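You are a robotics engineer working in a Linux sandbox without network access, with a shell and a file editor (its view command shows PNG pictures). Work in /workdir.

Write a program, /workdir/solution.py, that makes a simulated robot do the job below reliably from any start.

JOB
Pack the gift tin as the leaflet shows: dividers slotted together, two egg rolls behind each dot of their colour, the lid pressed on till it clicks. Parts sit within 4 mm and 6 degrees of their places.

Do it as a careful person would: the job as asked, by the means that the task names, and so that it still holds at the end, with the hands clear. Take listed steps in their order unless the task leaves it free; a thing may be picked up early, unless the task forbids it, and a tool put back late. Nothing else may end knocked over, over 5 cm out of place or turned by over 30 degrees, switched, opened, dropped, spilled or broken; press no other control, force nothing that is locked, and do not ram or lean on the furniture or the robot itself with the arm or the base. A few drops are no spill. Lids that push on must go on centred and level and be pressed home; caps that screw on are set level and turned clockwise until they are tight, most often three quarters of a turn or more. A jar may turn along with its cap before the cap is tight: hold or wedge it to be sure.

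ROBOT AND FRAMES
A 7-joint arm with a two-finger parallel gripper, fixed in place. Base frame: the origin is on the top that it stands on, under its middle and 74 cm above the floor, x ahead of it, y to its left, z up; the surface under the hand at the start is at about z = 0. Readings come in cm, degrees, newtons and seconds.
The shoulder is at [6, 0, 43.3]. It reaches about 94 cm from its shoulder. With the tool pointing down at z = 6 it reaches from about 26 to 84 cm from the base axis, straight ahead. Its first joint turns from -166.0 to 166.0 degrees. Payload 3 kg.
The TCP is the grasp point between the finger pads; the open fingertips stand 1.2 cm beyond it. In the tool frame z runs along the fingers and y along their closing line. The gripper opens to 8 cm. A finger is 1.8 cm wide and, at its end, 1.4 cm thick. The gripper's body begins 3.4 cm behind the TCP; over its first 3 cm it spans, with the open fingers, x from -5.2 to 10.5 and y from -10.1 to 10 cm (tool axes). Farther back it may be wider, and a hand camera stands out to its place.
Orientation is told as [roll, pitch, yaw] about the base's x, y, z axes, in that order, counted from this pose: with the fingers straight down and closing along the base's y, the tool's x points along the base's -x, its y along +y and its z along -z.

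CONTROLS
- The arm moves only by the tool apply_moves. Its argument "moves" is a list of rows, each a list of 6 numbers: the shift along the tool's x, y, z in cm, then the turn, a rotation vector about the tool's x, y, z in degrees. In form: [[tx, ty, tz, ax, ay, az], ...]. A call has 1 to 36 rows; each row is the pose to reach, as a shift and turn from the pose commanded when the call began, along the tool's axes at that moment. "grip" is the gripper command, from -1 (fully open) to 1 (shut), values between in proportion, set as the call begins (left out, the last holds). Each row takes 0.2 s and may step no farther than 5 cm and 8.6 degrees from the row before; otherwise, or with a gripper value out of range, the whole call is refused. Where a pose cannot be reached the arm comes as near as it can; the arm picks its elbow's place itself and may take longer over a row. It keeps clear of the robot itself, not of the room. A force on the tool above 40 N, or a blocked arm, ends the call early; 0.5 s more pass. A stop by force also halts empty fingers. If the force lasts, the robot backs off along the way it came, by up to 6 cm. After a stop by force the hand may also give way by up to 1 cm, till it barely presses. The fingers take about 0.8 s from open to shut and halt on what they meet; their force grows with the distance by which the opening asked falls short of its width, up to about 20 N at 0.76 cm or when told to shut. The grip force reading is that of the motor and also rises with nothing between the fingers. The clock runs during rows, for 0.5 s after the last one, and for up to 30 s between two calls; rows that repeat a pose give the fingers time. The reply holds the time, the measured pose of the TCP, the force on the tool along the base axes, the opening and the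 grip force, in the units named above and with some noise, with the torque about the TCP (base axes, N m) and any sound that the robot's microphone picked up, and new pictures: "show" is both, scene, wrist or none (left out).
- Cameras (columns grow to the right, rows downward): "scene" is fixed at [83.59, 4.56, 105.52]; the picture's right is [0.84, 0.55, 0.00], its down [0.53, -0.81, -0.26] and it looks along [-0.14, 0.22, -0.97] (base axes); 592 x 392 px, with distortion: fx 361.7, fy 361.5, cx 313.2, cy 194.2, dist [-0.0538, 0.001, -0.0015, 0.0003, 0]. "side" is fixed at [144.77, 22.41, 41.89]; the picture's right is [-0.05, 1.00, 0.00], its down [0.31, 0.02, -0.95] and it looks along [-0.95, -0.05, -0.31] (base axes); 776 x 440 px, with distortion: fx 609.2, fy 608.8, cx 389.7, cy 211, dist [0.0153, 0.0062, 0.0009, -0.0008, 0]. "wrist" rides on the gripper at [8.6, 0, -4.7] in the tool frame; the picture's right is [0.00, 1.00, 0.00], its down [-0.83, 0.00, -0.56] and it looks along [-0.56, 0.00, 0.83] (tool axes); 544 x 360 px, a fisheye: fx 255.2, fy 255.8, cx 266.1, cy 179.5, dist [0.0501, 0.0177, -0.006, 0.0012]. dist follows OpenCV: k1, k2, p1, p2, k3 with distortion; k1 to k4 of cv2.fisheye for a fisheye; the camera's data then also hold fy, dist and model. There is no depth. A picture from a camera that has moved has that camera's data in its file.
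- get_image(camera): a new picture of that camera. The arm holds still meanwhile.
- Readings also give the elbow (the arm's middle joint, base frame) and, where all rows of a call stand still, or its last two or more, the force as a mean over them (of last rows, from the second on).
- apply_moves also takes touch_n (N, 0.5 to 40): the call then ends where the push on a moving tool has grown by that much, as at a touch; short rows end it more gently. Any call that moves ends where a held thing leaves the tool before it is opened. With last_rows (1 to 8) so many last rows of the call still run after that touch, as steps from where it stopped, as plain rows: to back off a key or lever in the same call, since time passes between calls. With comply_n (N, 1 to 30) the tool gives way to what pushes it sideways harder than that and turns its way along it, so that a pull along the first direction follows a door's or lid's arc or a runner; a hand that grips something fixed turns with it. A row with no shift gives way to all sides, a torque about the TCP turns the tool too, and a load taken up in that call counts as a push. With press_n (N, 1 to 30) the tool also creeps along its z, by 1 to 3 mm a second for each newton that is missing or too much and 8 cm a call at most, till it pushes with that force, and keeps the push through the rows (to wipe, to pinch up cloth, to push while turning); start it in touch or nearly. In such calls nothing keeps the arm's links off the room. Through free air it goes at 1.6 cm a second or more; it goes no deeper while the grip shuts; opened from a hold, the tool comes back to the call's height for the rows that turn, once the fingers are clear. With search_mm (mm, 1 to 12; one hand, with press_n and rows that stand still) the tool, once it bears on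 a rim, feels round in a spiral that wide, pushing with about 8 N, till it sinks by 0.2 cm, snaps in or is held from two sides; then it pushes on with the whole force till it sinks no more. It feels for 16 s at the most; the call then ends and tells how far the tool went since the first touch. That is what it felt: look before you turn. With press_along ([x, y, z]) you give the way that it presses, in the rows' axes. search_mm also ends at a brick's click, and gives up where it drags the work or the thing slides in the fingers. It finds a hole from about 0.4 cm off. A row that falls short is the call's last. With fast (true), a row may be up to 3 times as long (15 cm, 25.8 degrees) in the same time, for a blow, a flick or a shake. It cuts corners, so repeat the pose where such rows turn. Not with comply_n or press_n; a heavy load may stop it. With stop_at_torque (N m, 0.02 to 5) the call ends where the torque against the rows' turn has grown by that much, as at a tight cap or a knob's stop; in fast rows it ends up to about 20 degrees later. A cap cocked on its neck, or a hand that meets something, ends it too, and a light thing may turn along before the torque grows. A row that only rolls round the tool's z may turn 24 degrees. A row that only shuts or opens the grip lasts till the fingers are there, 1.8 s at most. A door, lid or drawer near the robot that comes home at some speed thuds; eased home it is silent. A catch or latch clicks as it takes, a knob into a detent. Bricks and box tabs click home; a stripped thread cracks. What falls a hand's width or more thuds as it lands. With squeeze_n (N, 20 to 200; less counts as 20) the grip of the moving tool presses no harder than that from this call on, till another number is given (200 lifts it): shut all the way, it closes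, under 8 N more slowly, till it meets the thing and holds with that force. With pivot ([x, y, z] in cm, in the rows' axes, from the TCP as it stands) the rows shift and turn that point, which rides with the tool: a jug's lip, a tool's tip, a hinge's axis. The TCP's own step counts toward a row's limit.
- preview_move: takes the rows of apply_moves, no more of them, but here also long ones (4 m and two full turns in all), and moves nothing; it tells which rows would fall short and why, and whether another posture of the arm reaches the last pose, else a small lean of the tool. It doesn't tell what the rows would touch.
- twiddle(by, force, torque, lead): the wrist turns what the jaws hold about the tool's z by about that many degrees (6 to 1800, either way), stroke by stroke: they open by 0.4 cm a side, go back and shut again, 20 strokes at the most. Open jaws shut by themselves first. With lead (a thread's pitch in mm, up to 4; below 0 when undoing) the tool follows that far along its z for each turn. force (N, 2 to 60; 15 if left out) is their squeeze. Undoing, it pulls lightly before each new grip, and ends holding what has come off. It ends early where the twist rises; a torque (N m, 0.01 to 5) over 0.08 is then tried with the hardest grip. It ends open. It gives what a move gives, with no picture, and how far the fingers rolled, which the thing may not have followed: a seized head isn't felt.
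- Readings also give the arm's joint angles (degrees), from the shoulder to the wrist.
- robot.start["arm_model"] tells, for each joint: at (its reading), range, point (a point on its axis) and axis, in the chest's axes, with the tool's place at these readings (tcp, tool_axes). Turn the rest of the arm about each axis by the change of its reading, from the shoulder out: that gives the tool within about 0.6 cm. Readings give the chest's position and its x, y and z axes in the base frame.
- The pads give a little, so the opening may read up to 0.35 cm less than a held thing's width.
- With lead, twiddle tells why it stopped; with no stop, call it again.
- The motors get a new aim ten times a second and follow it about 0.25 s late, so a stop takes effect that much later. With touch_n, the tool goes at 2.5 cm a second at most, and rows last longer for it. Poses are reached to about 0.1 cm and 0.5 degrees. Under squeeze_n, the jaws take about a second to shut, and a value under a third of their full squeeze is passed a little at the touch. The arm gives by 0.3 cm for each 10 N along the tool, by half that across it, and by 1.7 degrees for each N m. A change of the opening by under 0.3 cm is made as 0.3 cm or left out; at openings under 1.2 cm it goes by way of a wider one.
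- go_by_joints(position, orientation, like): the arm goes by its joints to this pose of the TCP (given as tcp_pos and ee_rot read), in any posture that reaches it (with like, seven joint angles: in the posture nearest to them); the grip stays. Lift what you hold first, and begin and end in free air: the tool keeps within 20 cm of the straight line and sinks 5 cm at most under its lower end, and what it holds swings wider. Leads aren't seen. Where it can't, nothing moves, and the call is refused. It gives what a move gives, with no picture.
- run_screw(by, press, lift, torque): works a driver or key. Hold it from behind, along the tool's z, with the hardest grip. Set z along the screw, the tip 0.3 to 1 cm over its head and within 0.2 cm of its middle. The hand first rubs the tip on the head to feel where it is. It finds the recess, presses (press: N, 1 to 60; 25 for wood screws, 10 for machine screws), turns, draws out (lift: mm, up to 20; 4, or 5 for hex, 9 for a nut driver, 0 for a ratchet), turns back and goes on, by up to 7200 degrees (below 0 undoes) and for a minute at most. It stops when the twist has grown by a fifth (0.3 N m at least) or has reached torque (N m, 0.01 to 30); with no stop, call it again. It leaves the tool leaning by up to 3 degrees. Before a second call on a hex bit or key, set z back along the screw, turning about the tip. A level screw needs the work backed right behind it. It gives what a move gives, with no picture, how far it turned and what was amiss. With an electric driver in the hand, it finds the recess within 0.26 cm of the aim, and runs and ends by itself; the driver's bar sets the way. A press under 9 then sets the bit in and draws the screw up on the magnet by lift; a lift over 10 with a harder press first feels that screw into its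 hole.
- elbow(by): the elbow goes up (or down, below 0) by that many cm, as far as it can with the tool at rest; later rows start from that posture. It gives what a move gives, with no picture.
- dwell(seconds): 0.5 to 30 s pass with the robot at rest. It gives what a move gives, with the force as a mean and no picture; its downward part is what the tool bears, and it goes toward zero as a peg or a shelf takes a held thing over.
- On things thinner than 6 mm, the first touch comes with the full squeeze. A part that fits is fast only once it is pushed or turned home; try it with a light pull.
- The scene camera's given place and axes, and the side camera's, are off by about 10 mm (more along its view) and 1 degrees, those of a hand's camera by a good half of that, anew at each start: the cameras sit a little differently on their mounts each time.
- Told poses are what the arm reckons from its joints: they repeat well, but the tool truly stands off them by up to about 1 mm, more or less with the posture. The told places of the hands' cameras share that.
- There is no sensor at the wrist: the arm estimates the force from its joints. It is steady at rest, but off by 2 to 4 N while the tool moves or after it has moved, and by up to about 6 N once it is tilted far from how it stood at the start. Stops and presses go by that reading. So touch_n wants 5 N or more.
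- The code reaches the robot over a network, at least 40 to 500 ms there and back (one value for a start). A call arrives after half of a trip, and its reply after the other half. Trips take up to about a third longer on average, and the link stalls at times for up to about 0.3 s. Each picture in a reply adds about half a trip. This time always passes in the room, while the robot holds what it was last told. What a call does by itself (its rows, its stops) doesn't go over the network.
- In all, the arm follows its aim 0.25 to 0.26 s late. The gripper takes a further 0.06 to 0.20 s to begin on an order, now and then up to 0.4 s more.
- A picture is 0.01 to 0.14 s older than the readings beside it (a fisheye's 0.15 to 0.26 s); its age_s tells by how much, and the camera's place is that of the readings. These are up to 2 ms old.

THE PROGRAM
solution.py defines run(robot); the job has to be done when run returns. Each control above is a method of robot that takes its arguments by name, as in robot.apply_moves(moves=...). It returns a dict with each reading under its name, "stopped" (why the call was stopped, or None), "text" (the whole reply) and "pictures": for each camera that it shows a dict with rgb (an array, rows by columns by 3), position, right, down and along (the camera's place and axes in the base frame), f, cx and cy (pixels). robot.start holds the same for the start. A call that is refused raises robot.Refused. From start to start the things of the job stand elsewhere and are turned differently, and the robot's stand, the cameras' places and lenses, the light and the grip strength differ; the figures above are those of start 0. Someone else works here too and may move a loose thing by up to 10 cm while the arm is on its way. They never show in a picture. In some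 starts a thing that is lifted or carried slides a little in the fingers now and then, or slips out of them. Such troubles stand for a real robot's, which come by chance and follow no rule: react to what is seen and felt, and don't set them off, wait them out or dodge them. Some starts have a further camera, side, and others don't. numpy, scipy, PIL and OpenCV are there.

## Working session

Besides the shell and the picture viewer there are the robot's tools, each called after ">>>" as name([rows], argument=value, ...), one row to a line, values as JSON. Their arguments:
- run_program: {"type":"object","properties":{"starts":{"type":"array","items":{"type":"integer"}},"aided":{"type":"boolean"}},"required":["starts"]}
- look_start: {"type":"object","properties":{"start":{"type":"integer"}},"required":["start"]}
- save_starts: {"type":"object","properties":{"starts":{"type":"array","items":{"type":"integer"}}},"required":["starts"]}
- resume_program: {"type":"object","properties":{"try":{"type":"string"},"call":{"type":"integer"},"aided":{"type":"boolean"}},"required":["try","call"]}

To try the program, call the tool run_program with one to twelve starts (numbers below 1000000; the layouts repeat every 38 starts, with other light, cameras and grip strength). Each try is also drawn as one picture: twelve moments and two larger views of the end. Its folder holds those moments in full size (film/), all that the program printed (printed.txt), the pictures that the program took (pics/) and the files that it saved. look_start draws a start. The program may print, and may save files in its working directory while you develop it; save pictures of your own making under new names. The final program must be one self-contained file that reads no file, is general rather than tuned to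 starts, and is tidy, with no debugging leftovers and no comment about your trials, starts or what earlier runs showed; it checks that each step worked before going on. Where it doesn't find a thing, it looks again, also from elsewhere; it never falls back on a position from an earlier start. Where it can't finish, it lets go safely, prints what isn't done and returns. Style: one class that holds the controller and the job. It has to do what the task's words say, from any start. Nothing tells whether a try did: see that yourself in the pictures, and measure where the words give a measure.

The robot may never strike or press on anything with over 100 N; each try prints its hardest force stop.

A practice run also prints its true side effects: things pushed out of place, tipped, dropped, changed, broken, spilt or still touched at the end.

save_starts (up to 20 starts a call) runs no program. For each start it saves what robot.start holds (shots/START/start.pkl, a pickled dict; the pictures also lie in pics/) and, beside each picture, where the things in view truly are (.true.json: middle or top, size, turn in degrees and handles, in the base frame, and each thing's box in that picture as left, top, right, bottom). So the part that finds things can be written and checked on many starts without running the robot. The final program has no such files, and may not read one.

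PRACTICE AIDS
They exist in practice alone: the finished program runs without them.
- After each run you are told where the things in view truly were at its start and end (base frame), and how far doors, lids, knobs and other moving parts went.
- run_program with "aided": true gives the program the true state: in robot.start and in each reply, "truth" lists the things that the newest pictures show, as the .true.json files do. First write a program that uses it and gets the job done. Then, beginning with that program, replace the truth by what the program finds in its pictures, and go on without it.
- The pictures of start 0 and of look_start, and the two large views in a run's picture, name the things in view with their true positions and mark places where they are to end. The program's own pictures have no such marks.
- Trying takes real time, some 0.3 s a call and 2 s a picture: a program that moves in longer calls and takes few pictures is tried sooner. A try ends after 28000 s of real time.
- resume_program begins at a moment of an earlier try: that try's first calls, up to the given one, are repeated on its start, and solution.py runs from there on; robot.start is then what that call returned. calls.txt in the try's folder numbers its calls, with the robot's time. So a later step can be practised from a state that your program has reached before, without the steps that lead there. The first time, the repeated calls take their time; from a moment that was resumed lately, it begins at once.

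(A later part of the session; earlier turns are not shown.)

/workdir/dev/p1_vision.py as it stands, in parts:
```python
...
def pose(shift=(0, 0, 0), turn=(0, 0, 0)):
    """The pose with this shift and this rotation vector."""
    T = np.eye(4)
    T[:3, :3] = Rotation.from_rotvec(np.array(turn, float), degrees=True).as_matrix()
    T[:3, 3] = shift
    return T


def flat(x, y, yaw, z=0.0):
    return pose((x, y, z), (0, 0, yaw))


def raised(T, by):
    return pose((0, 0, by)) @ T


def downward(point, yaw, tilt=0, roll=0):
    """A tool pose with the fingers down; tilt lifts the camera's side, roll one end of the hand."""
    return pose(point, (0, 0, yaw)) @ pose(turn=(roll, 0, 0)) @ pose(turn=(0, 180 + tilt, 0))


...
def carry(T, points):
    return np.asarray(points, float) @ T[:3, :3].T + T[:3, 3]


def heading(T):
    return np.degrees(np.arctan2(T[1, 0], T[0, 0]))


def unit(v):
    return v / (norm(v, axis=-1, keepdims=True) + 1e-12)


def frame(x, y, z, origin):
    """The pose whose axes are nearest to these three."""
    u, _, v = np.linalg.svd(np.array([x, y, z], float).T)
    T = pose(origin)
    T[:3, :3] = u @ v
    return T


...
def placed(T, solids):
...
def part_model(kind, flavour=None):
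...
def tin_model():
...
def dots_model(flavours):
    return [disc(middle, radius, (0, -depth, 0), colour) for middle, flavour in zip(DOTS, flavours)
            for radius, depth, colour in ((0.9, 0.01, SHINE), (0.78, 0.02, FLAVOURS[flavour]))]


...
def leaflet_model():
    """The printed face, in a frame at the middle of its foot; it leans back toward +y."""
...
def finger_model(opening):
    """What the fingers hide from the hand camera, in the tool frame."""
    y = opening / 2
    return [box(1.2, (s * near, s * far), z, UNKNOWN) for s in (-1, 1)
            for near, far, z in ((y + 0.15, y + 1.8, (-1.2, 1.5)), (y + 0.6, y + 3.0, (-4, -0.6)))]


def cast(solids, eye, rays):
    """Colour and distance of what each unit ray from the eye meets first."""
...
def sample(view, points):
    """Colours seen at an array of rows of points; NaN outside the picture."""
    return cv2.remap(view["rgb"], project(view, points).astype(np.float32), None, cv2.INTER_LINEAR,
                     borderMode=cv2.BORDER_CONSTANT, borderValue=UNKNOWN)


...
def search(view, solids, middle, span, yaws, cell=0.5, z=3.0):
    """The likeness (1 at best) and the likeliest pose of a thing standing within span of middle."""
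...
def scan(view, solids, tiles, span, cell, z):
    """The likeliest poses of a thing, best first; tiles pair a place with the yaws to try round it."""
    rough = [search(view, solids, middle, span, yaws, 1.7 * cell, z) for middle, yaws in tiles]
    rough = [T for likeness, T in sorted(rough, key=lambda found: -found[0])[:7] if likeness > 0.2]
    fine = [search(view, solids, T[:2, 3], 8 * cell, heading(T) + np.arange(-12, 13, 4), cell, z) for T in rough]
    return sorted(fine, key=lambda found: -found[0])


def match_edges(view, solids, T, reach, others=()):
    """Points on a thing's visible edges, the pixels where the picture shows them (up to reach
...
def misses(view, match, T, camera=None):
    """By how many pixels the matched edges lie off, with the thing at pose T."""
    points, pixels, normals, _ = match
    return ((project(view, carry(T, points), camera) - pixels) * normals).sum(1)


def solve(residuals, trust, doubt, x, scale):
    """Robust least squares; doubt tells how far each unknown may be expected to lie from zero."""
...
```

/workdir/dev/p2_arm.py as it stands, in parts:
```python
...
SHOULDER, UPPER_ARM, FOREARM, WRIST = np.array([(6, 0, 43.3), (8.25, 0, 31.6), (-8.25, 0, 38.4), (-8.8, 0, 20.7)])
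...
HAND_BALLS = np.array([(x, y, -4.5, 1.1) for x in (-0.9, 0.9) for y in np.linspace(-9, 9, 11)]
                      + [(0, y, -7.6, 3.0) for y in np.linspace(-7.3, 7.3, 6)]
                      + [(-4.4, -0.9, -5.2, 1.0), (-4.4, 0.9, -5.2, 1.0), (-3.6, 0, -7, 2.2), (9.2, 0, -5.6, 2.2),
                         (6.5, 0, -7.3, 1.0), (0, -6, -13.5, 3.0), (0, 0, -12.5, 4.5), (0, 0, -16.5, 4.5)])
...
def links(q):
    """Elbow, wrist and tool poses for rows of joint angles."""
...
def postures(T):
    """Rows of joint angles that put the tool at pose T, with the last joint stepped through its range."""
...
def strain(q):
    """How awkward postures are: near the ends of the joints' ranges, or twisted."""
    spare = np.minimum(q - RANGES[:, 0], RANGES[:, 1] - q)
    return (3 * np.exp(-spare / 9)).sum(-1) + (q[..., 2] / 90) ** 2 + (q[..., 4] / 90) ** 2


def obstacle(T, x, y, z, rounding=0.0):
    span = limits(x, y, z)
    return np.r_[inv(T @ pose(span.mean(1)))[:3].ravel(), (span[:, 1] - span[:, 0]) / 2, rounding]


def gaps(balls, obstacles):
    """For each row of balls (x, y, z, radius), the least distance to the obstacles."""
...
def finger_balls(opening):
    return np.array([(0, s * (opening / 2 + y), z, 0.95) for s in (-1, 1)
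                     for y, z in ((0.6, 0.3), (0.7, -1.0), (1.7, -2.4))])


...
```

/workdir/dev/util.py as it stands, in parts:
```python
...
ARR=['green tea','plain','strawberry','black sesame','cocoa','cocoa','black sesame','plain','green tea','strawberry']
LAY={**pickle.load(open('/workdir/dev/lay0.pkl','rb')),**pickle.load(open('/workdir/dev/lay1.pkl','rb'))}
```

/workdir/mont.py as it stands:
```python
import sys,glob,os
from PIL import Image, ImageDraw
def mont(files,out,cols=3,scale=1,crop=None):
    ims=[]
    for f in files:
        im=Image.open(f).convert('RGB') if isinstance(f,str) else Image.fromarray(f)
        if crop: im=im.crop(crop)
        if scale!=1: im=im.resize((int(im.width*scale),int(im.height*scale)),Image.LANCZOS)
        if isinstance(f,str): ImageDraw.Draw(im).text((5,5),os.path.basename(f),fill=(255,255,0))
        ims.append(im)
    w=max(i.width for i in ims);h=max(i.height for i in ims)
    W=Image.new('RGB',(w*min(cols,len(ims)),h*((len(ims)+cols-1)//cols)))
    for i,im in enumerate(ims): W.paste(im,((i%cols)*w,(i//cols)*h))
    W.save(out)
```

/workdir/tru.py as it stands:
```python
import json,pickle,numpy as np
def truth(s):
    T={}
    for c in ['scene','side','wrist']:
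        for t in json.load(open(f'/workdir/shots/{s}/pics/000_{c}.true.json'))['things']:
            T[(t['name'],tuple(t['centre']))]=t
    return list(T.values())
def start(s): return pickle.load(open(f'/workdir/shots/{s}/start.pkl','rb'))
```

View /workdir/v/a.png

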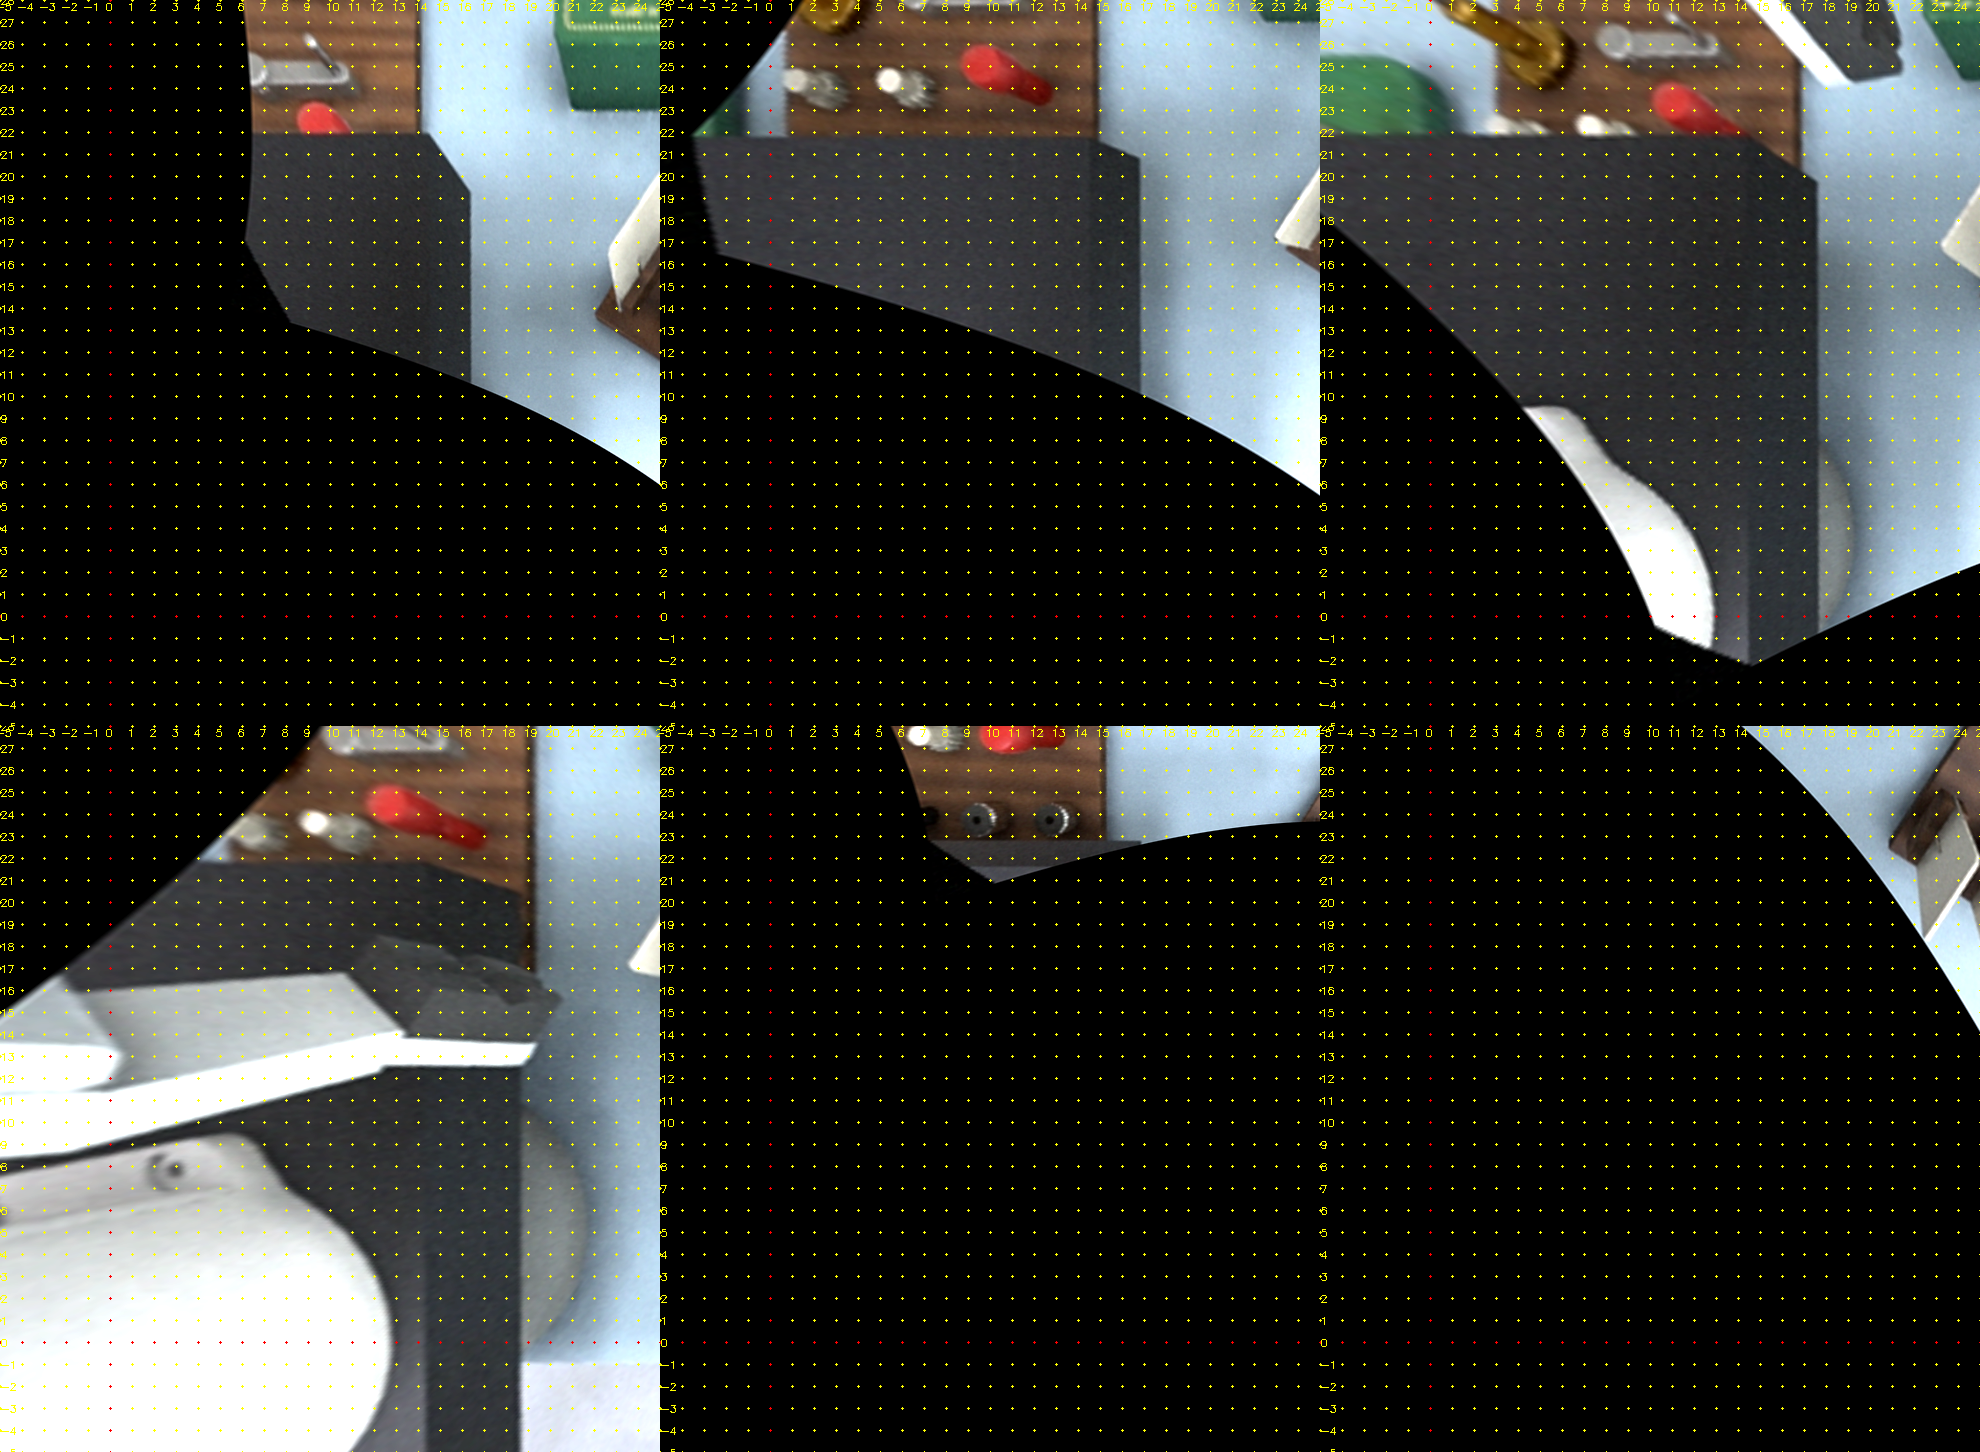

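```bash
cd /workdir; python - <<'E'
s=open('dev/p2_arm.py').read()
a=s.index('ROOM = ')
s=s[:a]+'''def part_balls(kind):
    x, y = HALF[kind]
    return np.array([(u, v, z, 0) for u in np.linspace(-x, x, int(x) + 2) for v in (-y, y) for z in (0, 3)])


STAND = [obstacle(pose(), 200, 200, (-20, 0)), obstacle(pose(), (-20, 14.5), (-14, 22), (0, 10)),
         obstacle(pose((-16.5, 17, 0)), 0, 0, (0, 150), 4.0)]
COLUMN = [obstacle(pose(), (-3, 6), 0.5, (10, 16), 6.8), obstacle(pose(), (6, 6), 0, (10, 44), 5.8)]


def hand_gaps(tools, balls, obstacles):
    """For an array of tool poses, how far the balls that ride on the tool keep from everything."""
    tools = np.asarray(tools)
    middles = balls[:, :3] @ tools[:, :3, :3].transpose(0, 2, 1) + tools[:, None, :3, 3]
    return gaps(np.concatenate([middles, np.tile(balls[:, 3:], (len(tools), 1, 1))], 2), STAND + COLUMN + obstacles)


def arm_gaps(q, obstacles):
    """For rows of joint angles, how far the arm's links keep from the room."""
    elbow, wrist, tools = links(q)
    chain = [(tools[:, :3, 3] - WRIST[2] * tools[:, :3, 2], 6.0), (wrist, 8.5), ((2 * wrist + elbow) / 3, 8.5),
             ((wrist + 2 * elbow) / 3, 8.0), (elbow, 10.0), ((elbow + SHOULDER) / 2, 8.0)]
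    return gaps(np.stack([np.c_[p, np.full(len(p), r)] for p, r in chain], 1), STAND + obstacles)


def between(a, b):
    return np.linspace(a, b, int(np.abs(b - a).max() / 2) + 3)


'''
open('dev/p2_arm.py','w').write(s)
E
cat > dev/p3_job.py <<'E'
# ---------------------------------------------------------------- the job

# Jaw openings: on the way to a part, holding it, letting go of it.
JAWS = {"long": (1.8, 0, 1.3), "short": (1.8, 0, 1.3), "roll": (3.4, 1.6, 3.0), "lid": (8, 0, 8)}
# How far a thing may be expected to stand off: shifts along its axes, then turns about them.
ON_TABLE = (0.8, 0.8, 0.08, 0.15, 0.15, 3)
IN_FINGERS = (0.5, 0.2, 0.6, 1.0, 6, 1.0)
CARRY_HEIGHT = 12.5


class Stuck(Exception):
    """The job cannot go on."""


class GiftTinJob:
    def __init__(self, robot):
        self.robot, self.state = robot, robot.start
        self.lens = np.eye(4)    # the hand camera's true place, from its told one
        self.tie = np.eye(4)     # the tool's pose as the hand camera reckons it, from its told one
        self.opening = self.state["grip_width"]
        self.places = {}         # tin, rack, block, lid, leaflet
        self.ruled_out = []      # spots that only looked like a thing from afar
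        self.dots = []
        self.parts = [dict(kind="short" if k else "long", flavour=None, on="rack", at=slot)
                      for k, slot in enumerate(RACK_SLOTS)]
        self.parts += [dict(kind="roll", flavour=None, on="block", at=hole) for hole in HOLES]
        self.parts += [dict(kind="lid", flavour=None, on="lid", at=np.eye(4))]

    # ------------------------------------------------------------ what is where

    def where(self, part):
        return (self.hand() if part["on"] == "hand" else self.places[part["on"]]) @ part["at"]

    def parts_on(self, name, but=None):
        return [part for part in self.parts if part["on"] == name and part is not but]

    def model(self, name, but=None):
        """A thing's solids in its own frame, with the parts that it holds."""
        solids = {"tin": tin_model, "rack": rack_model, "block": block_model, "leaflet": leaflet_model,
                  "lid": list, "hand": lambda: finger_model(self.state["grip_width"])}[name]()
        if name == "tin":
            solids += dots_model(self.dots)
        for part in self.parts_on(name, but):
            solids += placed(part["at"], part_model(part["kind"], part["flavour"]))
        return solids

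    def obstacles(self):
        shapes = {"tin": [(10.3, 4.2, (0, 4)), (6.8, 2.75, (0, RIM)), (200, (36, 60), (0, 150))],
                  "rack": [(8, (-3.5, 10.4), (0, 3.4))], "block": [(12, 5.3, (0, 4))], "lid": [],
                  "leaflet": [(21, (14, 17), (0, 25))]}
        found = [obstacle(T, *shape) for name, T in self.places.items() for shape in shapes[name]]
        if "leaflet" in self.places:
            found.append(obstacle(self.places["leaflet"] @ LEAFLET_FACE, 21, (0, 30.4), (-3, 0)))
        else:
            found.append(obstacle(pose(), 200, 200, (0, 24)))
        for part in self.parts:
            if part["on"] in self.places:
                (x, y), r = HALF[part["kind"]], 0.5 * (part["kind"] == "roll")
                found.append(obstacle(self.where(part), x - r, y - r, (r, HEIGHT[part["kind"]] - r), r))
        return found

    # ------------------------------------------------------------ moving

    def joints(self):
        return np.array(self.state["joint angles"], float)

    def told_hand(self):
        T = pose(self.state["tcp_pos"])
        T[:3, :3] = Rotation.from_euler("xyz", self.state["ee_rot"], degrees=True).as_matrix()
        return T @ pose(turn=(0, 180, 0))

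    def hand(self):
        return self.tie @ self.told_hand()

    def rows(self, goal, step=3.0, lead=(0, 0, 0)):
        """Rows that bring the tool's point lead to where it lies at goal; tiny turns are left out."""
        hand = self.hand()
        turn = six(inv(hand) @ goal)[3:]
        turn *= norm(turn) > 0.45
        shift = (carry(goal, lead) - carry(hand @ pose(turn=turn), lead)) @ hand[:3, :3]
        n = int(np.clip(np.ceil(max(norm(shift) / step, norm(turn) / 7)), 1, 35))
        return [(np.r_[shift, turn] * min(k + 1, n) / n).tolist() for k in range(n + 1)]

    def move(self, goal, step=3.0, lead=(0, 0, 0), **options):
        """Goes straight to goal; tells whether nothing stopped the arm."""
        self.state = self.robot.apply_moves(moves=self.rows(goal, step, lead), **options)
        return not self.state["stopped"]

    def settle(self, goal, lead=(0, 0, 0), within=0.05):
        """Goes to goal and corrects until the point lead is there."""
        for k in range(4):
            if not self.move(goal, 0.6 if k else 2.0, lead):
                return False
            if norm((carry(goal, lead) - carry(self.hand(), lead))[:2]) < within:
                break
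        return norm(carry(goal, lead) - carry(self.hand(), lead)) < 0.3

    def in_reach(self, *goals):
        """Whether the arm, from its present posture, can follow straight lines through these poses."""
        rows = [self.rows(goal)[-1] for goal in goals]
        return "would fall short" not in self.robot.preview_move(moves=rows)

    def jaws(self, opening):
        if opening != self.opening:
            self.state = self.robot.apply_moves(moves=[[0] * 6] * 2, grip=1 - opening / 4, squeeze_n=20)
            self.opening = opening

    def posture(self, low, high):
        """Cost and joint angles of the best posture at pose high from which the arm gets down to low."""
        a, b = postures(low), postures(high)
        if len(a) == 0 or len(b) == 0:
            return np.inf, None
        change = np.abs(b[:, None] - a).max(2)
        cost = (strain(a) + (change / 50) ** 2).min(1) + strain(b) + np.abs(b - self.joints()).max(1) / 150
        for k in np.argsort(cost)[:40:4]:
            if arm_gaps([b[k], a[change[k].argmin()]], self.obstacles()).min() > 1.0:
                return cost[k], b[k]
        return np.inf, None

    def route(self, goal):
        """Postures that lead to the posture goal clear of everything, or None."""
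        obstacles = self.obstacles()
        balls = [HAND_BALLS, finger_balls(self.opening)]
        for part in self.parts_on("hand"):
            balls.append(np.c_[carry(part["at"], part_balls(part["kind"])[:, :3]), part_balls(part["kind"])[:, 3]])

        def gap(q):
            return np.minimum(hand_gaps(links(q)[2], np.vstack(balls), obstacles), arm_gaps(q, obstacles))

        def detours(q):
            T = links(q)[2][0]
            outward = unit((T[:3, 3] - SHOULDER) * (1, 1, 0))
            found = [(0, [])]
            for up, out in ((6, 0), (5, 10), (14, 0), (14, -10), (20, 12), (26, 0)):
                near = postures(pose(outward * out + (0, 0, up)) @ T)
                if len(near):
                    found.append((np.hypot(up, out) + 4, [near[norm(near - q, axis=1).argmin()]]))
            return found

        start = self.joints()
        ends = gap([start, goal])
        pairs = sorted(itertools.product(detours(start), detours(goal)), key=lambda p: p[0][0] + p[1][0])
        for (_, first), (_, last) in pairs:
            stops = [start, *first, *last, goal]
            path = np.vstack([between(a, b) for a, b in zip(stops, stops[1:])])
            points = links(path)[2][:, :3, 3]
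            gone = np.r_[0, np.cumsum(norm(np.diff(points, axis=0), axis=1))]
            needed = np.minimum(2.0, np.minimum(ends[0] + gone / 12, ends[1] + (gone[-1] - gone) / 12) - 0.4)
            if (gap(path) > needed).all():
                return stops[1:]
        return None

    def swing(self, goal):
        """Goes by the joints to the posture goal, in pieces that keep near their straight lines."""
        start = self.joints()
        tools = links(between(start, goal))[2]
        points = tools[:, :3, 3]
        bulge = norm(points - np.linspace(points[0], points[-1], len(points)), axis=1).max()
        if bulge > 14 or points[:, 2].min() < min(points[0, 2], points[-1, 2]) - 3.5:
            return self.swing((start + goal) / 2) and self.swing(goal)
        turn = Rotation.from_matrix((tools[-1] @ pose(turn=(0, 180, 0)))[:3, :3]).as_euler("xyz", degrees=True)
        try:
            self.state = self.robot.go_by_joints(position=points[-1].tolist(), orientation=turn.tolist(),
                                                 like=goal.tolist())
        except self.robot.Refused:
            return False
        return not self.state["stopped"] and norm(self.state["tcp_pos"] - points[-1]) < 1.0

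    def travel(self, goal):
        stops = self.route(goal)
        return stops is not None and all(self.swing(q) for q in stops)

    # ------------------------------------------------------------ looking

    def view(self, picture):
        told = frame(picture["right"], picture["down"], picture["along"], picture["position"])
        return dict(picture, rgb=np.asarray(picture["rgb"], np.float32), told=told, camera=told, hidden=[])

    def look(self):
        """A picture from the hand camera, taken at rest."""
        self.state = self.robot.apply_moves(moves=[[0] * 6], show="wrist")
        view = self.view(self.state["pictures"]["wrist"])
        self.tie = view["told"] @ inv(MOUNT) @ inv(self.told_hand())
        return dict(view, camera=view["told"] @ self.lens, hidden=placed(self.hand(), self.model("hand")))

    def look_at(self, point, yaws, distance, tilts=(0, 12, 25), aside=0.0):
        """A picture of a point from the handiest of these directions; None if there is none."""
        back = inv(MOUNT @ pose((aside, 0, distance)))[:3, 3]
        back = -carry(MOUNT, (aside, 0, distance))
        tools = [downward(point, yaw, tilt) @ pose(back) for yaw in yaws for tilt in tilts]
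        room = hand_gaps(tools, np.vstack([HAND_BALLS, finger_balls(self.opening)]), self.obstacles())
        ways = [self.posture(T, T) for T, gap in zip(tools, room) if gap > 3]
        for cost, q in sorted(ways, key=lambda way: way[0])[:4]:
            if q is not None and self.travel(q):
                return self.look()
        return None

    def spot(self, view):
        """Notes the rough places of the things that are still missing and that this picture shows."""
        eye = view["camera"][:3, 3]
        span = max(0.13 * eye[2], 8)
        ticks = np.arange(-40, 111, 2 * span), np.arange(-110, 111, 2 * span)
        spots = [p for p in itertools.product(*ticks) if norm(p) < 100 + span and norm(p - eye[:2]) < 1.3 * eye[2]]
        for name, least, z, turn in (("block", 0.68, 4, 180), ("rack", 0.76, 3, 360), ("tin", 0.55, 4, 180),
                                     ("leaflet", 0.56, 8, 360), ("lid", 0.55, 4, 180)):
            if name in self.places or {"leaflet": "tin", "lid": "leaflet"}.get(name, name) not in [*self.places, name]:
                continue
            if name == "leaflet":
                sides = [self.places["tin"] @ flat(0, 0, a) @ flat(x, 21, 0) for a in (0, 180) for x in (-11, 11)]
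                tiles = [(T[:2, 3], heading(T) + np.arange(-24, 25, 8)) for T in sides]
                found = scan(view, self.model(name), tiles, 12, 1.0, z)
            else:
                found = scan(view, self.model(name), [(p, np.arange(0, turn, 15)) for p in spots], span, 0.5, z)
            for likeness, T in found:
                taken = [P for other, P in self.places.items() if other != "leaflet"]
                taken += [P for other, P in self.ruled_out if other == name]
                printed = name == "lid" and np.isfinite(cast(
                    placed(self.places["leaflet"], leaflet_model()), eye, unit(carry(T, [(0, 0, z)]) - eye))[1][0])
                if likeness > least and not printed and all(norm((P - T)[:2, 3]) > 7 for P in taken):
                    self.places[name] = T
                    break

    def survey(self):
        """Looks from one high pose after another until every thing has a place."""
        for azimuth in (None, 20, 75, -35, 50, -10, 105, -70):
            if len(self.places) == 5:
                return
            if azimuth is not None:
                point = carry(flat(SHOULDER[0], 0, azimuth), (45, 0, 0))
                view = self.look_at(point, [azimuth], 56, (12, 20))
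                if view is None:
                    continue
            self.spot(self.view(self.robot.get_image(camera="scene")["pictures"]["scene"]))
            if azimuth is not None:
                self.spot(view)
        if len(self.places) < 5:
            raise Stuck("not found: " + ", ".join({"tin", "rack", "block", "lid", "leaflet"} - set(self.places)))

    def track(self, name, view, span=0.0):
        """Measures a thing's pose anew in a hand camera's picture; tells whether it was found."""
        solids, T = self.model(name), self.places[name]
        if span:
            yaws = heading(T) + np.arange(0, 360 if name == "rack" else 180, 10) - 90
            likeness, T = search(view, solids, T[:2, 3], span, yaws)
            _, T = search(view, solids, T[:2, 3], 1.5, heading(T) + np.arange(-6, 7, 3), 0.4)
        T, share = fit(view, solids, T, ON_TABLE, others=view["hidden"])
        if share < 0.45:
            return False
        self.places[name] = T if name == "tin" else flat(T[0, 3], T[1, 3], heading(T), T[2, 3])
        return True

    def inspect(self, name):
        """Finds a thing from near by, where it was last seen or, failing that, anywhere; gives the picture."""
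        for _ in range(4):
            self.survey()
            point = carry(self.places[name], (0, 3.5 * (name == "rack"), 4))
            yaws = np.arange(0, 360, 30)
            for distance in (27, 34):
                view = self.look_at(point, yaws, distance, (-10, 0, 12, 25))
                if view and self.track(name, view, 12):
                    return view
                yaws = heading(self.hand()) + np.array([-90, -60, 0, 60, 90])
            self.ruled_out.append((name, self.places.pop(name)))
        raise Stuck(f"the {name} was not found")

    def calibrate(self):
        """Looks at the tin from all round; from that, finds it and how the hand camera sits on its mount."""
        for _ in range(3):
            self.survey()
            views, matches, tin = [], [], self.places["tin"]
            for yaw, tilt, aside in ((0, 25, 5), (90, 0, -5), (135, 15, 6), (180, 25, -5), (270, 0, 5), (315, 15, -6)):
                view = self.look_at(carry(tin, (0, 0, 5)), heading(tin) + yaw + np.array([-15, 0, 15]), 24, [tilt], aside)
                if view is None:
                    continue
                likeness, T = search(view, tin_model(), tin[:2, 3], 6, heading(tin) + np.arange(-12, 13, 3), 0.4)
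                T, share = fit(view, tin_model(), T, (1, 1, 1, 1, 1, 3), (7, 4, 2), view["hidden"])
                if likeness > 0.55 and share > 0.45:
                    tin = flat(T[0, 3], T[1, 3], heading(T))
                    views.append(view)
                    matches.append(match_edges(view, tin_model(), T, 2, view["hidden"]))
                elif not views:
                    break
            if len(views) >= 4:
                break
            self.ruled_out.append(("tin", self.places.pop("tin")))
            self.places.pop("leaflet")
        else:
            raise Stuck("the tin was not found")

        def tin_poses(x):
            return [pose(slack) @ tin @ flat(*x[6:9]) for slack in x[9:].reshape(-1, 3)]

        x, doubt = np.zeros(9 + 3 * len(views)), np.r_[[1.5] * 6, 2, 2, 3, [0.03] * 3 * len(views)]
        for scale in (30, 4, 1, 0.8):
            x = solve(lambda v: np.concatenate([misses(view, match, T, view["told"] @ pose(v[:3], v[3:6]))
                                                for view, match, T in zip(views, matches, tin_poses(v))]),
                      np.concatenate([match[3] for match in matches]), doubt, x, scale)
            self.lens = pose(x[:3], x[3:6])
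            views = [dict(view, camera=view["told"] @ self.lens) for view in views]
            if scale == 1:
                matches = [match_edges(view, tin_model(), T, 1.5, view["hidden"]) for view, T in zip(views, tin_poses(x))]
        self.places["tin"] = tin @ flat(*x[6:9])
        return views

    def read_dots(self, views):
        """Finds the tin's front and the flavour of each dot on it."""
        readings = []
        for view, turn in itertools.product(views, (0, 180)):
            T = self.places["tin"] @ flat(0, 0, turn)
            if unit(carry(inv(T), view["camera"][:3, 3]) - DOTS[2])[1] < -0.25:
                patch = [(u, 0, v) for u in (-0.3, 0, 0.3) for v in (-0.3, 0, 0.3)]
                colours = np.median(sample(view, carry(T, DOTS[:, None] + patch)), 1)
                if np.isfinite(colours).all():
                    readings.append((*name_flavours(colours), T))
        if not readings or min(r[1] for r in readings) > 0.3:
            raise Stuck("the dots on the tin could not be read")
        self.dots, _, self.places["tin"] = min(readings, key=lambda r: r[1])

    def ring_colours(self, view, rolls):
        t = np.arange(24) * np.pi / 12
        ring = np.stack([0.76 * np.cos(t), 0.76 * np.sin(t), 0 * t + HEIGHT["roll"]], 1)
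        return np.percentile(sample(view, np.array([carry(self.where(roll), ring) for roll in rolls])), 65, axis=1)

    def read_rolls(self):
        rolls = self.parts_on("block")
        for _ in range(3):
            colours = self.ring_colours(self.inspect("block"), rolls)
            if np.isfinite(colours).all():
                flavours, misfit = name_flavours(colours)
                if misfit < 0.35:
                    for roll, flavour in zip(rolls, flavours):
                        roll["flavour"] = flavour
                    return
        raise Stuck("the rolls' flavours could not be told")

    def track_leaflet(self, views):
        for view in views:
            T = self.places["leaflet"]
            likeness, T = search(view, leaflet_model(), T[:2, 3], 10, heading(T) + np.arange(-20, 21, 4), 0.8, 6)
            T, share = fit(view, leaflet_model(), T, (1, 1, 0.05, 0.1, 0.1, 3), (8, 4, 3), view["hidden"])
            if likeness > 0.5:
                self.places["leaflet"] = T
                return

    # ------------------------------------------------------------ taking and setting parts

    def grasps(self, kind):
        """Pairs of a cost and a tool pose in the part's frame."""
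        if kind == "roll":
            return [(abs(tilt) / 15, downward((0, 0, 8.0), yaw, tilt))
                    for yaw in range(0, 360, 15) for tilt in (0, 12, 22, 30, 38, 46)]
        if kind == "lid":
            return [(abs(tilt) / 8 + abs(x) / 2 + abs(z - 2.9) + abs(roll) / 2, downward((x, 0, z), yaw, tilt, roll))
                    for yaw in (0, 180) for tilt in (0, 12) for x in (-3.5, -2, 0, 2, 3.5) for z in (2.9, 3.6)
                    for roll in (-14, -7, 0, 7, 14)]
        tilts = (0, 10, 18) if kind == "long" else (-10, 0, 12, 22, 30, 36, 42, 48, 55, 65)
        return [(abs(tilt) / 25 + 3 * (z - 7.1), downward((0, 0, z), yaw, tilt))
                for yaw in (0, 180) for tilt in tilts for z in (7.1, 7.5, 7.9)]

    def seat_options(self, kind, seat):
        """The ways in which a part may stand in its seat."""
        turns = {"roll": range(0, 360, 15), "lid": (0,)}.get(kind, (0, 180))
        return [seat @ flat(0, 0, turn) for turn in turns]

    def release_lift(self, kind, grasp):
        """How far over its seat a part is let go, so that the fingertips keep above what is in the tin."""
        if kind in ("long", "lid"):
            return 0.0
        dip = 1.2 * abs(grasp[2, 2]) + 0.9 * abs(grasp[2, 0])
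        return HEIGHT[kind] + 0.25 + dip - grasp[2, 3]

    def ways(self, lows, lifts, costs, fingers):
        """Of these tool poses, those that can be reached from above: index and posture over it, best first."""
        obstacles = self.obstacles()
        found = []
        for k, (low, lift) in enumerate(zip(lows, lifts)):
            column = [raised(low, z) for z in np.linspace(0, lift, 4)]
            gap = hand_gaps(column, HAND_BALLS, obstacles).min()
            if gap > 0.2 and (fingers is None or hand_gaps(column, finger_balls(fingers), obstacles).min() > 0.1):
                a, b = postures(low), postures(column[-1])
                if len(a) and len(b):
                    extra = costs[k] + 4 * max(1.2 - gap, 0)
                    found.append((extra + strain(a).min() + (strain(b) + np.abs(b - self.joints()).max(1) / 150).min(),
                                  k, column[-1]))
        for _, k, high in sorted(found, key=lambda way: way[0]):
            q = self.posture(lows[k], high)[1]
            if q is not None:
                yield k, q

    def ways_in(self, kind, grasp, seat):
        """Ways to bring a part, held by this grasp, to its seat: its pose there and the posture over it."""
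        seats, lift = self.seat_options(kind, seat), self.release_lift(kind, grasp)
        lows = [raised(self.places["tin"] @ S @ grasp, lift) for S in seats]
        for k, q in self.ways(lows, [CARRY_HEIGHT - seat[2, 3] - lift] * len(lows), [0] * len(lows), None):
            yield seats[k], q

    def take(self, part, seat):
        """Takes a part from its place and lifts it; tells whether it is in the fingers."""
        kind, name = part["kind"], part["on"]
        costs, grasps = zip(*self.grasps(kind))
        source, lift = self.where(part), CARRY_HEIGHT - 1.5 - part["at"][2, 3]
        self.jaws(JAWS[kind][0])
        ways = self.ways([source @ G for G in grasps], [lift] * len(grasps), costs, self.opening)
        for k, q in itertools.islice(((k, q) for k, q in ways if next(self.ways_in(kind, grasps[k], seat), None)), 10):
            grasp = grasps[k]
            if self.travel(q) and self.in_reach(source @ grasp, raised(source @ grasp, lift)):
                break
        else:
            raise Stuck(f"no way to reach the {kind} part")
        view = self.look()
        if not self.track(name, view) or norm((self.where(part) - source)[:2, 3]) > 1.0:
            if not self.track(name, view, 12):
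                self.inspect(name)
            return False
        goal = self.where(part) @ grasp
        if not (self.settle(raised(goal, HEIGHT[kind] - grasp[2, 3] + 2.2), within=0.1)
                and self.move(goal, 0.5, touch_n=8) and self.settle(goal)):
            self.move(raised(self.hand(), lift))
            return False
        at = inv(self.hand()) @ self.where(part)
        self.jaws(JAWS[kind][1])
        if kind == "roll":
            at = at @ flat(0, 0, -heading(inv(self.where(part)) @ self.hand() @ pose(turn=(0, 180, 0))))
        across = six(frame(np.cross((0, np.sign(at[1, 1]), 0), at[:3, 2]), (0, np.sign(at[1, 1]), 0),
                           at[:3, 2] * (1, 0, 1), at[:3, 3] * (1, 0, 1)))
        home = dict(part)
        part.update(on="hand", at=pose(across[:3], across[3:]))
        self.move(raised(self.hand(), 3.5), 0.5)
        self.move(raised(self.hand(), lift - 3.5), 1.5)
        if self.holding(kind):
            return True
        part.update(home)
        return False

    def holding(self, kind):
        least, most = {"roll": (1.66, 2.2), "lid": (5.3, 6.2)}.get(kind, (0.06, 0.45))
        return least < self.state["grip_width"] < most

    def in_hand(self, part, view):
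        """Measures how a part sits in the fingers; gives the share of its edges that agree."""
        kind = part["kind"]
        grip = pose((0, 0, HEIGHT[kind] - 1.0))
        others = placed(self.hand(), self.model("hand", part)) + placed(self.places["tin"], self.model("tin"))
        doubt = IN_FINGERS if kind in ("roll", "lid") else (0.02, 0.2, 0.02, 1.0, 0.2, 1.0)
        T, share = fit(view, placed(inv(grip), part_model(kind, part["flavour"])), self.where(part) @ grip,
                       doubt, others=others)
        if share > 0.35:
            part["at"] = inv(self.hand()) @ T @ inv(grip)
        return share

    def put(self, part, seat):
        """Carries the held part to the tin and lowers it into its seat."""
        kind = part["kind"]
        for S, q in itertools.islice(self.ways_in(kind, inv(part["at"]), seat), 6):
            low = raised(self.places["tin"] @ S @ inv(part["at"]), self.release_lift(kind, inv(part["at"])))
            if self.travel(q) and self.in_reach(low):
                break
        else:
            raise Stuck(f"no way to bring the {kind} part to the tin")
        view = self.look()
        self.track("tin", view)
        self.in_hand(part, view)
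        grasp, lead = inv(part["at"]), part["at"][:3, 3]
        goal = self.places["tin"] @ S @ grasp
        mouth = {"long": RIM, "short": 9.2}.get(kind, 10.0) - seat[2, 3]
        last = self.release_lift(kind, grasp)
        self.settle(raised(goal, mouth + 0.6), lead)
        for height in (mouth - 0.6, mouth - 2, (mouth - 2 + last) / 2, last):
            if not self.move(raised(goal, height), 0.4, lead, touch_n=7):
                break
        self.jaws(JAWS[kind][2])
        part.update(on="tin", at=S)
        self.move(raised(self.hand(), CARRY_HEIGHT - seat[2, 3] - last - 2), 2.0)

    def seated(self, part):
        """How far a part stands over its seat, judged from a picture; None where it isn't seen there."""
        kind = part["kind"]
        tin = self.places["tin"]
        if kind in ("long", "short"):
            view = self.look_at(carry(tin @ part["at"], (0, 0, 7)), heading(tin) + np.array([45, 135, 225, 315]), 20)
        else:
            view = self.look()
        self.track("tin", view)
        others = view["hidden"] + placed(self.places["tin"], self.model("tin", part))
        top = pose((0, 0, HEIGHT[kind]))
        solids = placed(inv(top), part_model(kind, part["flavour"]))
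        play = 0.15 if kind == "roll" else 0.04
        fits = [fit(view, solids, raised(self.where(part) @ top, z), (play, play, 1, 1, 1, 1), (4, 2), others)
                for z in (0, 0.7, 1.4, 2.1)]
        T, share = max(fits, key=lambda found: found[1])
        return (T[2, 3] - (self.where(part) @ top)[2, 3]) if share > 0.35 else None

    def press(self, point, force):
        """Presses down on a point with the shut fingertips; gives the height at which they stopped."""
        self.jaws(0)
        lows = [downward(point + (0, 0, 1.2), heading(self.places["tin"]) + yaw) for yaw in range(0, 360, 45)]
        for k, q in itertools.islice(self.ways(lows, [5] * len(lows), [0] * len(lows), None), 4):
            if self.travel(q) and self.in_reach(lows[k]):
                self.look()
                self.settle(raised(lows[k], 2.5), within=0.1)
                self.move(raised(lows[k], -1.2), 0.2, touch_n=force)
                height = self.hand()[2, 3] - 1.2
                self.move(raised(lows[k], 6), 2.0)
                return height
        raise Stuck("no way to press on the tin")

    def pack(self, part, seat):
        for _ in range(5):
            if self.take(part, seat):
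                break
        else:
            raise Stuck(f"the {part['kind']} part could not be taken")
        self.put(part, seat)
        if part["kind"] == "lid":
            self.press(carry(self.where(part), (0, 0, HEIGHT["lid"])), 32)
        self.seated(part)

    def work(self):
        views = self.calibrate()
        self.read_dots(views)
        self.track_leaflet(views)
        self.inspect("rack")
        long, *shorts = self.parts_on("rack")
        self.pack(long, flat(0, 0, 0, FLOOR))
        shorts.sort(key=lambda part: -norm((self.where(part)[:3, 3] - SHOULDER)[:2]))
        for k, part in enumerate(shorts):
            self.pack(part, flat((k - 1.5) * PITCH, 0, 90, FLOOR))
        self.read_rolls()
        for flavour in FLAVOURS:
            x = (self.dots.index(flavour) - 2) * 2.63
            for y, part in zip((1.3, -1.3), [p for p in self.parts_on("block") if p["flavour"] == flavour]):
                self.pack(part, flat(x, y, 0, FLOOR))
        view = self.inspect("lid")
        self.track_leaflet([view])
        lid = self.places["lid"]
        band = np.array([(x, y, HEIGHT["lid"]) for x in np.linspace(-4.8, 4.8, 40) for y in np.linspace(0.2, 1.3, 6)])
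        bright = [np.nanmean(sample(view, carry(lid @ flat(0, 0, a), band[None]))) for a in (0, 180)]
        self.places["lid"] = lid @ flat(0, 0, 180 * int(np.argmax(bright)))
        self.pack(self.parts[-1], flat(0, 0, 0, 6.2))

    def run(self):
        try:
            self.work()
        except Stuck as trouble:
            print("Not done:", trouble)


def run(robot):
    GiftTinJob(robot).run()
E
cat > dev/dbg.py <<'E'


# ---- development hooks
import pickle, time, traceback
np.set_printoptions(precision=2, suppress=True, linewidth=200)
_fit, _search, _names = fit, search, name_flavours
LOG = []
class Spy:
    def __init__(s, r): s.r = r; s.start = r.start; s.Refused = r.Refused; s.n = 0; s.truth = {}
    def __getattr__(s, name):
        def call(**k):
            s.n += 1
            try: o = getattr(s.r, name)(**k)
            except s.Refused as e:
                print('  #%d REFUSED %s %s' % (s.n, name, str(e)[:200])); raise
            if name == 'preview_move':
                if 'would fall short' in o: print('  #%d preview: %s' % (s.n, o['text'][:260]))
            elif name != 'get_image':
                m = k.get('moves')
                if VERB or o['stopped'] or o.get('heard') or 'out of reach' in o['text']:
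                    print('  #%d %s t%.0f %s p%s F%s w%.2f/%.1f %s %s %s' % (s.n, name[:5], o['clock'], np.array(m[-1]) if m else np.array(o['joint angles']).round(), np.array(o['tcp_pos']), np.array(o['force']), o['grip_width'], o['gripper_force'], (o['stopped'] or '')[:90], o.get('heard', ''), 'OUT OF REACH' * ('out of reach' in o['text'])))
                if name == 'go_by_joints' and np.abs(np.array(o['joint angles']) - k['like']).max() > 8: print('  #%d posture differs' % s.n, np.array(k['like']).round(), np.array(o['joint angles']).round())
            if 'truth' in o and o.get('pictures'): s.truth = o['truth']
            return o
        return call
class Dev(GiftTinJob):
    def note(s, *a): print('[#%d t%.0f]' % (s.robot.n, s.state['clock']), *a)
    def true(s, part):
        c = carry(s.where(part), (0, 0, HEIGHT[part['kind']] / 2)); key = part['kind'] if part['kind'] != 'roll' else part['flavour'] + ' egg'
        T = [t for t in s.robot.truth if key in t['name']]
        if not T: return ''
        t = min(T, key=lambda t: norm(t['centre'] - c)); W = s.where(part)
        return 'true-belief %s dyaw %.1f tilt %s(%.1f)' % ((t['centre'] - c) @ W[:3, :3], 0 if part['kind'] == 'roll' else (t['yaw'] - heading(W) + 90) % 180 - 90, t['tilt'], np.degrees(np.arccos(min(1, W[2, 2]))))
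    def look(s):
        v = super().look(); v['n'] = s.robot.n
        LOG.append(dict(n=s.robot.n, pic=s.state['pictures']['wrist'], lens=s.lens, hand=s.hand(), places=dict(s.places), parts=[dict(p) for p in s.parts], dots=s.dots, truth=s.robot.truth, state={k: v for k, v in s.state.items() if k not in ('pictures', 'truth')}))
        return v
    def spot(s, view):
        t = time.process_time(); super().spot(view); s.note('spot', view['model'], {k: six(v)[[0, 1, 5]].round(0).tolist() for k, v in s.places.items()}, '%.0fs' % (time.process_time() - t))
    def calibrate(s):
        v = super().calibrate(); s.note('calibrate', len(v), 'lens', six(s.lens), 'tin', six(s.places['tin'])); return v
    def track(s, name, view, span=0.0):
        a = s.places[name]; FITS.clear(); ok = super().track(name, view, span)
        s.note('track', name, span, ok, FITS, six(inv(a) @ s.places[name])); return ok
    def track_leaflet(s, views):
        a = s.places['leaflet']; FITS.clear(); super().track_leaflet(views); s.note('leaflet', FITS, six(inv(a) @ s.places['leaflet']))
    def take(s, part, seat):
        s.note('TAKE', part['kind'], part['flavour'], s.where(part)[:3, 3]); ok = super().take(part, seat)
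        s.note('taken', ok, 'w', s.state['grip_width'], s.state['gripper_force'], 'tilt %.0f' % np.degrees(np.arcsin(s.hand()[2, 0])), s.joints().round()); return ok
    def in_hand(s, part, view):
        a = part['at']; b = s.true(part); r = super().in_hand(part, view); s.note('in_hand %.2f' % r, six(inv(a) @ part['at']), '| before', b, '| after', s.true(part)); return r
    def seated(s, part):
        FITS.clear(); r = super().seated(part); s.note('seated', r if r is None else round(r, 2), FITS, s.true(part)); return r
    def press(s, *a):
        r = super().press(*a); s.note('press', r); return r
FITS = []
def fit(*a, **k):
    r = _fit(*a, **k); FITS.append(round(r[1], 2)); return r
def name_flavours(c):
    r = _names(c); print('   flavours', [n[:2] for n in r[0]], round(float(r[1]), 2)); return r
VERB = False
def run(robot):
    job = Dev(Spy(robot))
    try: job.run()
    except Exception: traceback.print_exc(); print(traceback.format_exc())
    job.note('END'); pickle.dump(LOG, open('log.pkl', 'wb'))
E
cat > dev/build.sh <<'E'
#!/bin/bash
cd /workdir
if [ "$1" = final ]; then cat dev/p[0-9]_*.py > solution.py; else cat dev/p[0-9]_*.py dev/dbg.py > solution.py; [ -n "$1" ] && cat "$1" >> solution.py; fi
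python -c "import ast;ast.parse(open('solution.py').read())" && wc -l solution.py
E
chmod +x dev/build.sh; echo "VERB=True" > dev/verb.py; dev/build.sh dev/verb.py
cat > dev/t9.py <<'E'
from util import *
class R: pass
def mkjob(s):
    r=R(); r.start=start(s); j=GiftTinJob(r); j.places=dict(LAY[s]); j.state=dict(j.state); return j
def sim(s):
    j=mkjob(s); out=[]; t=time.time()
    def go(q):
        st=j.route(q)
        if st is None: return None
        j.state['joint angles']=q; T=links(q)[2][0]; j.state['tcp_pos']=T[:3,3]; j.state['ee_rot']=Rotation.from_matrix((T@pose(turn=(0,180,0)))[:3,:3]).as_euler('xyz',degrees=True); return len(st)
    long,*shorts=j.parts_on('rack'); shorts.sort(key=lambda part: -norm((j.where(part)[:3, 3] - SHOULDER)[:2]))
    seq=[(long,flat(0,0,0,FLOOR))]+[(p,flat((k-1.5)*PITCH,0,90,FLOOR)) for k,p in enumerate(shorts)]
    for p,f in zip(j.parts_on('block'),ARR): p['flavour']=f
    for i,f in enumerate(FLAVOURS):
        seq+=[(p,flat((i-2)*2.63,y,0,FLOOR)) for y,p in zip((1.3,-1.3),[p for p in j.parts if p['flavour']==f])]
    seq.append((j.parts[-1],flat(0,0,0,6.2)))
    for part,seat in seq:
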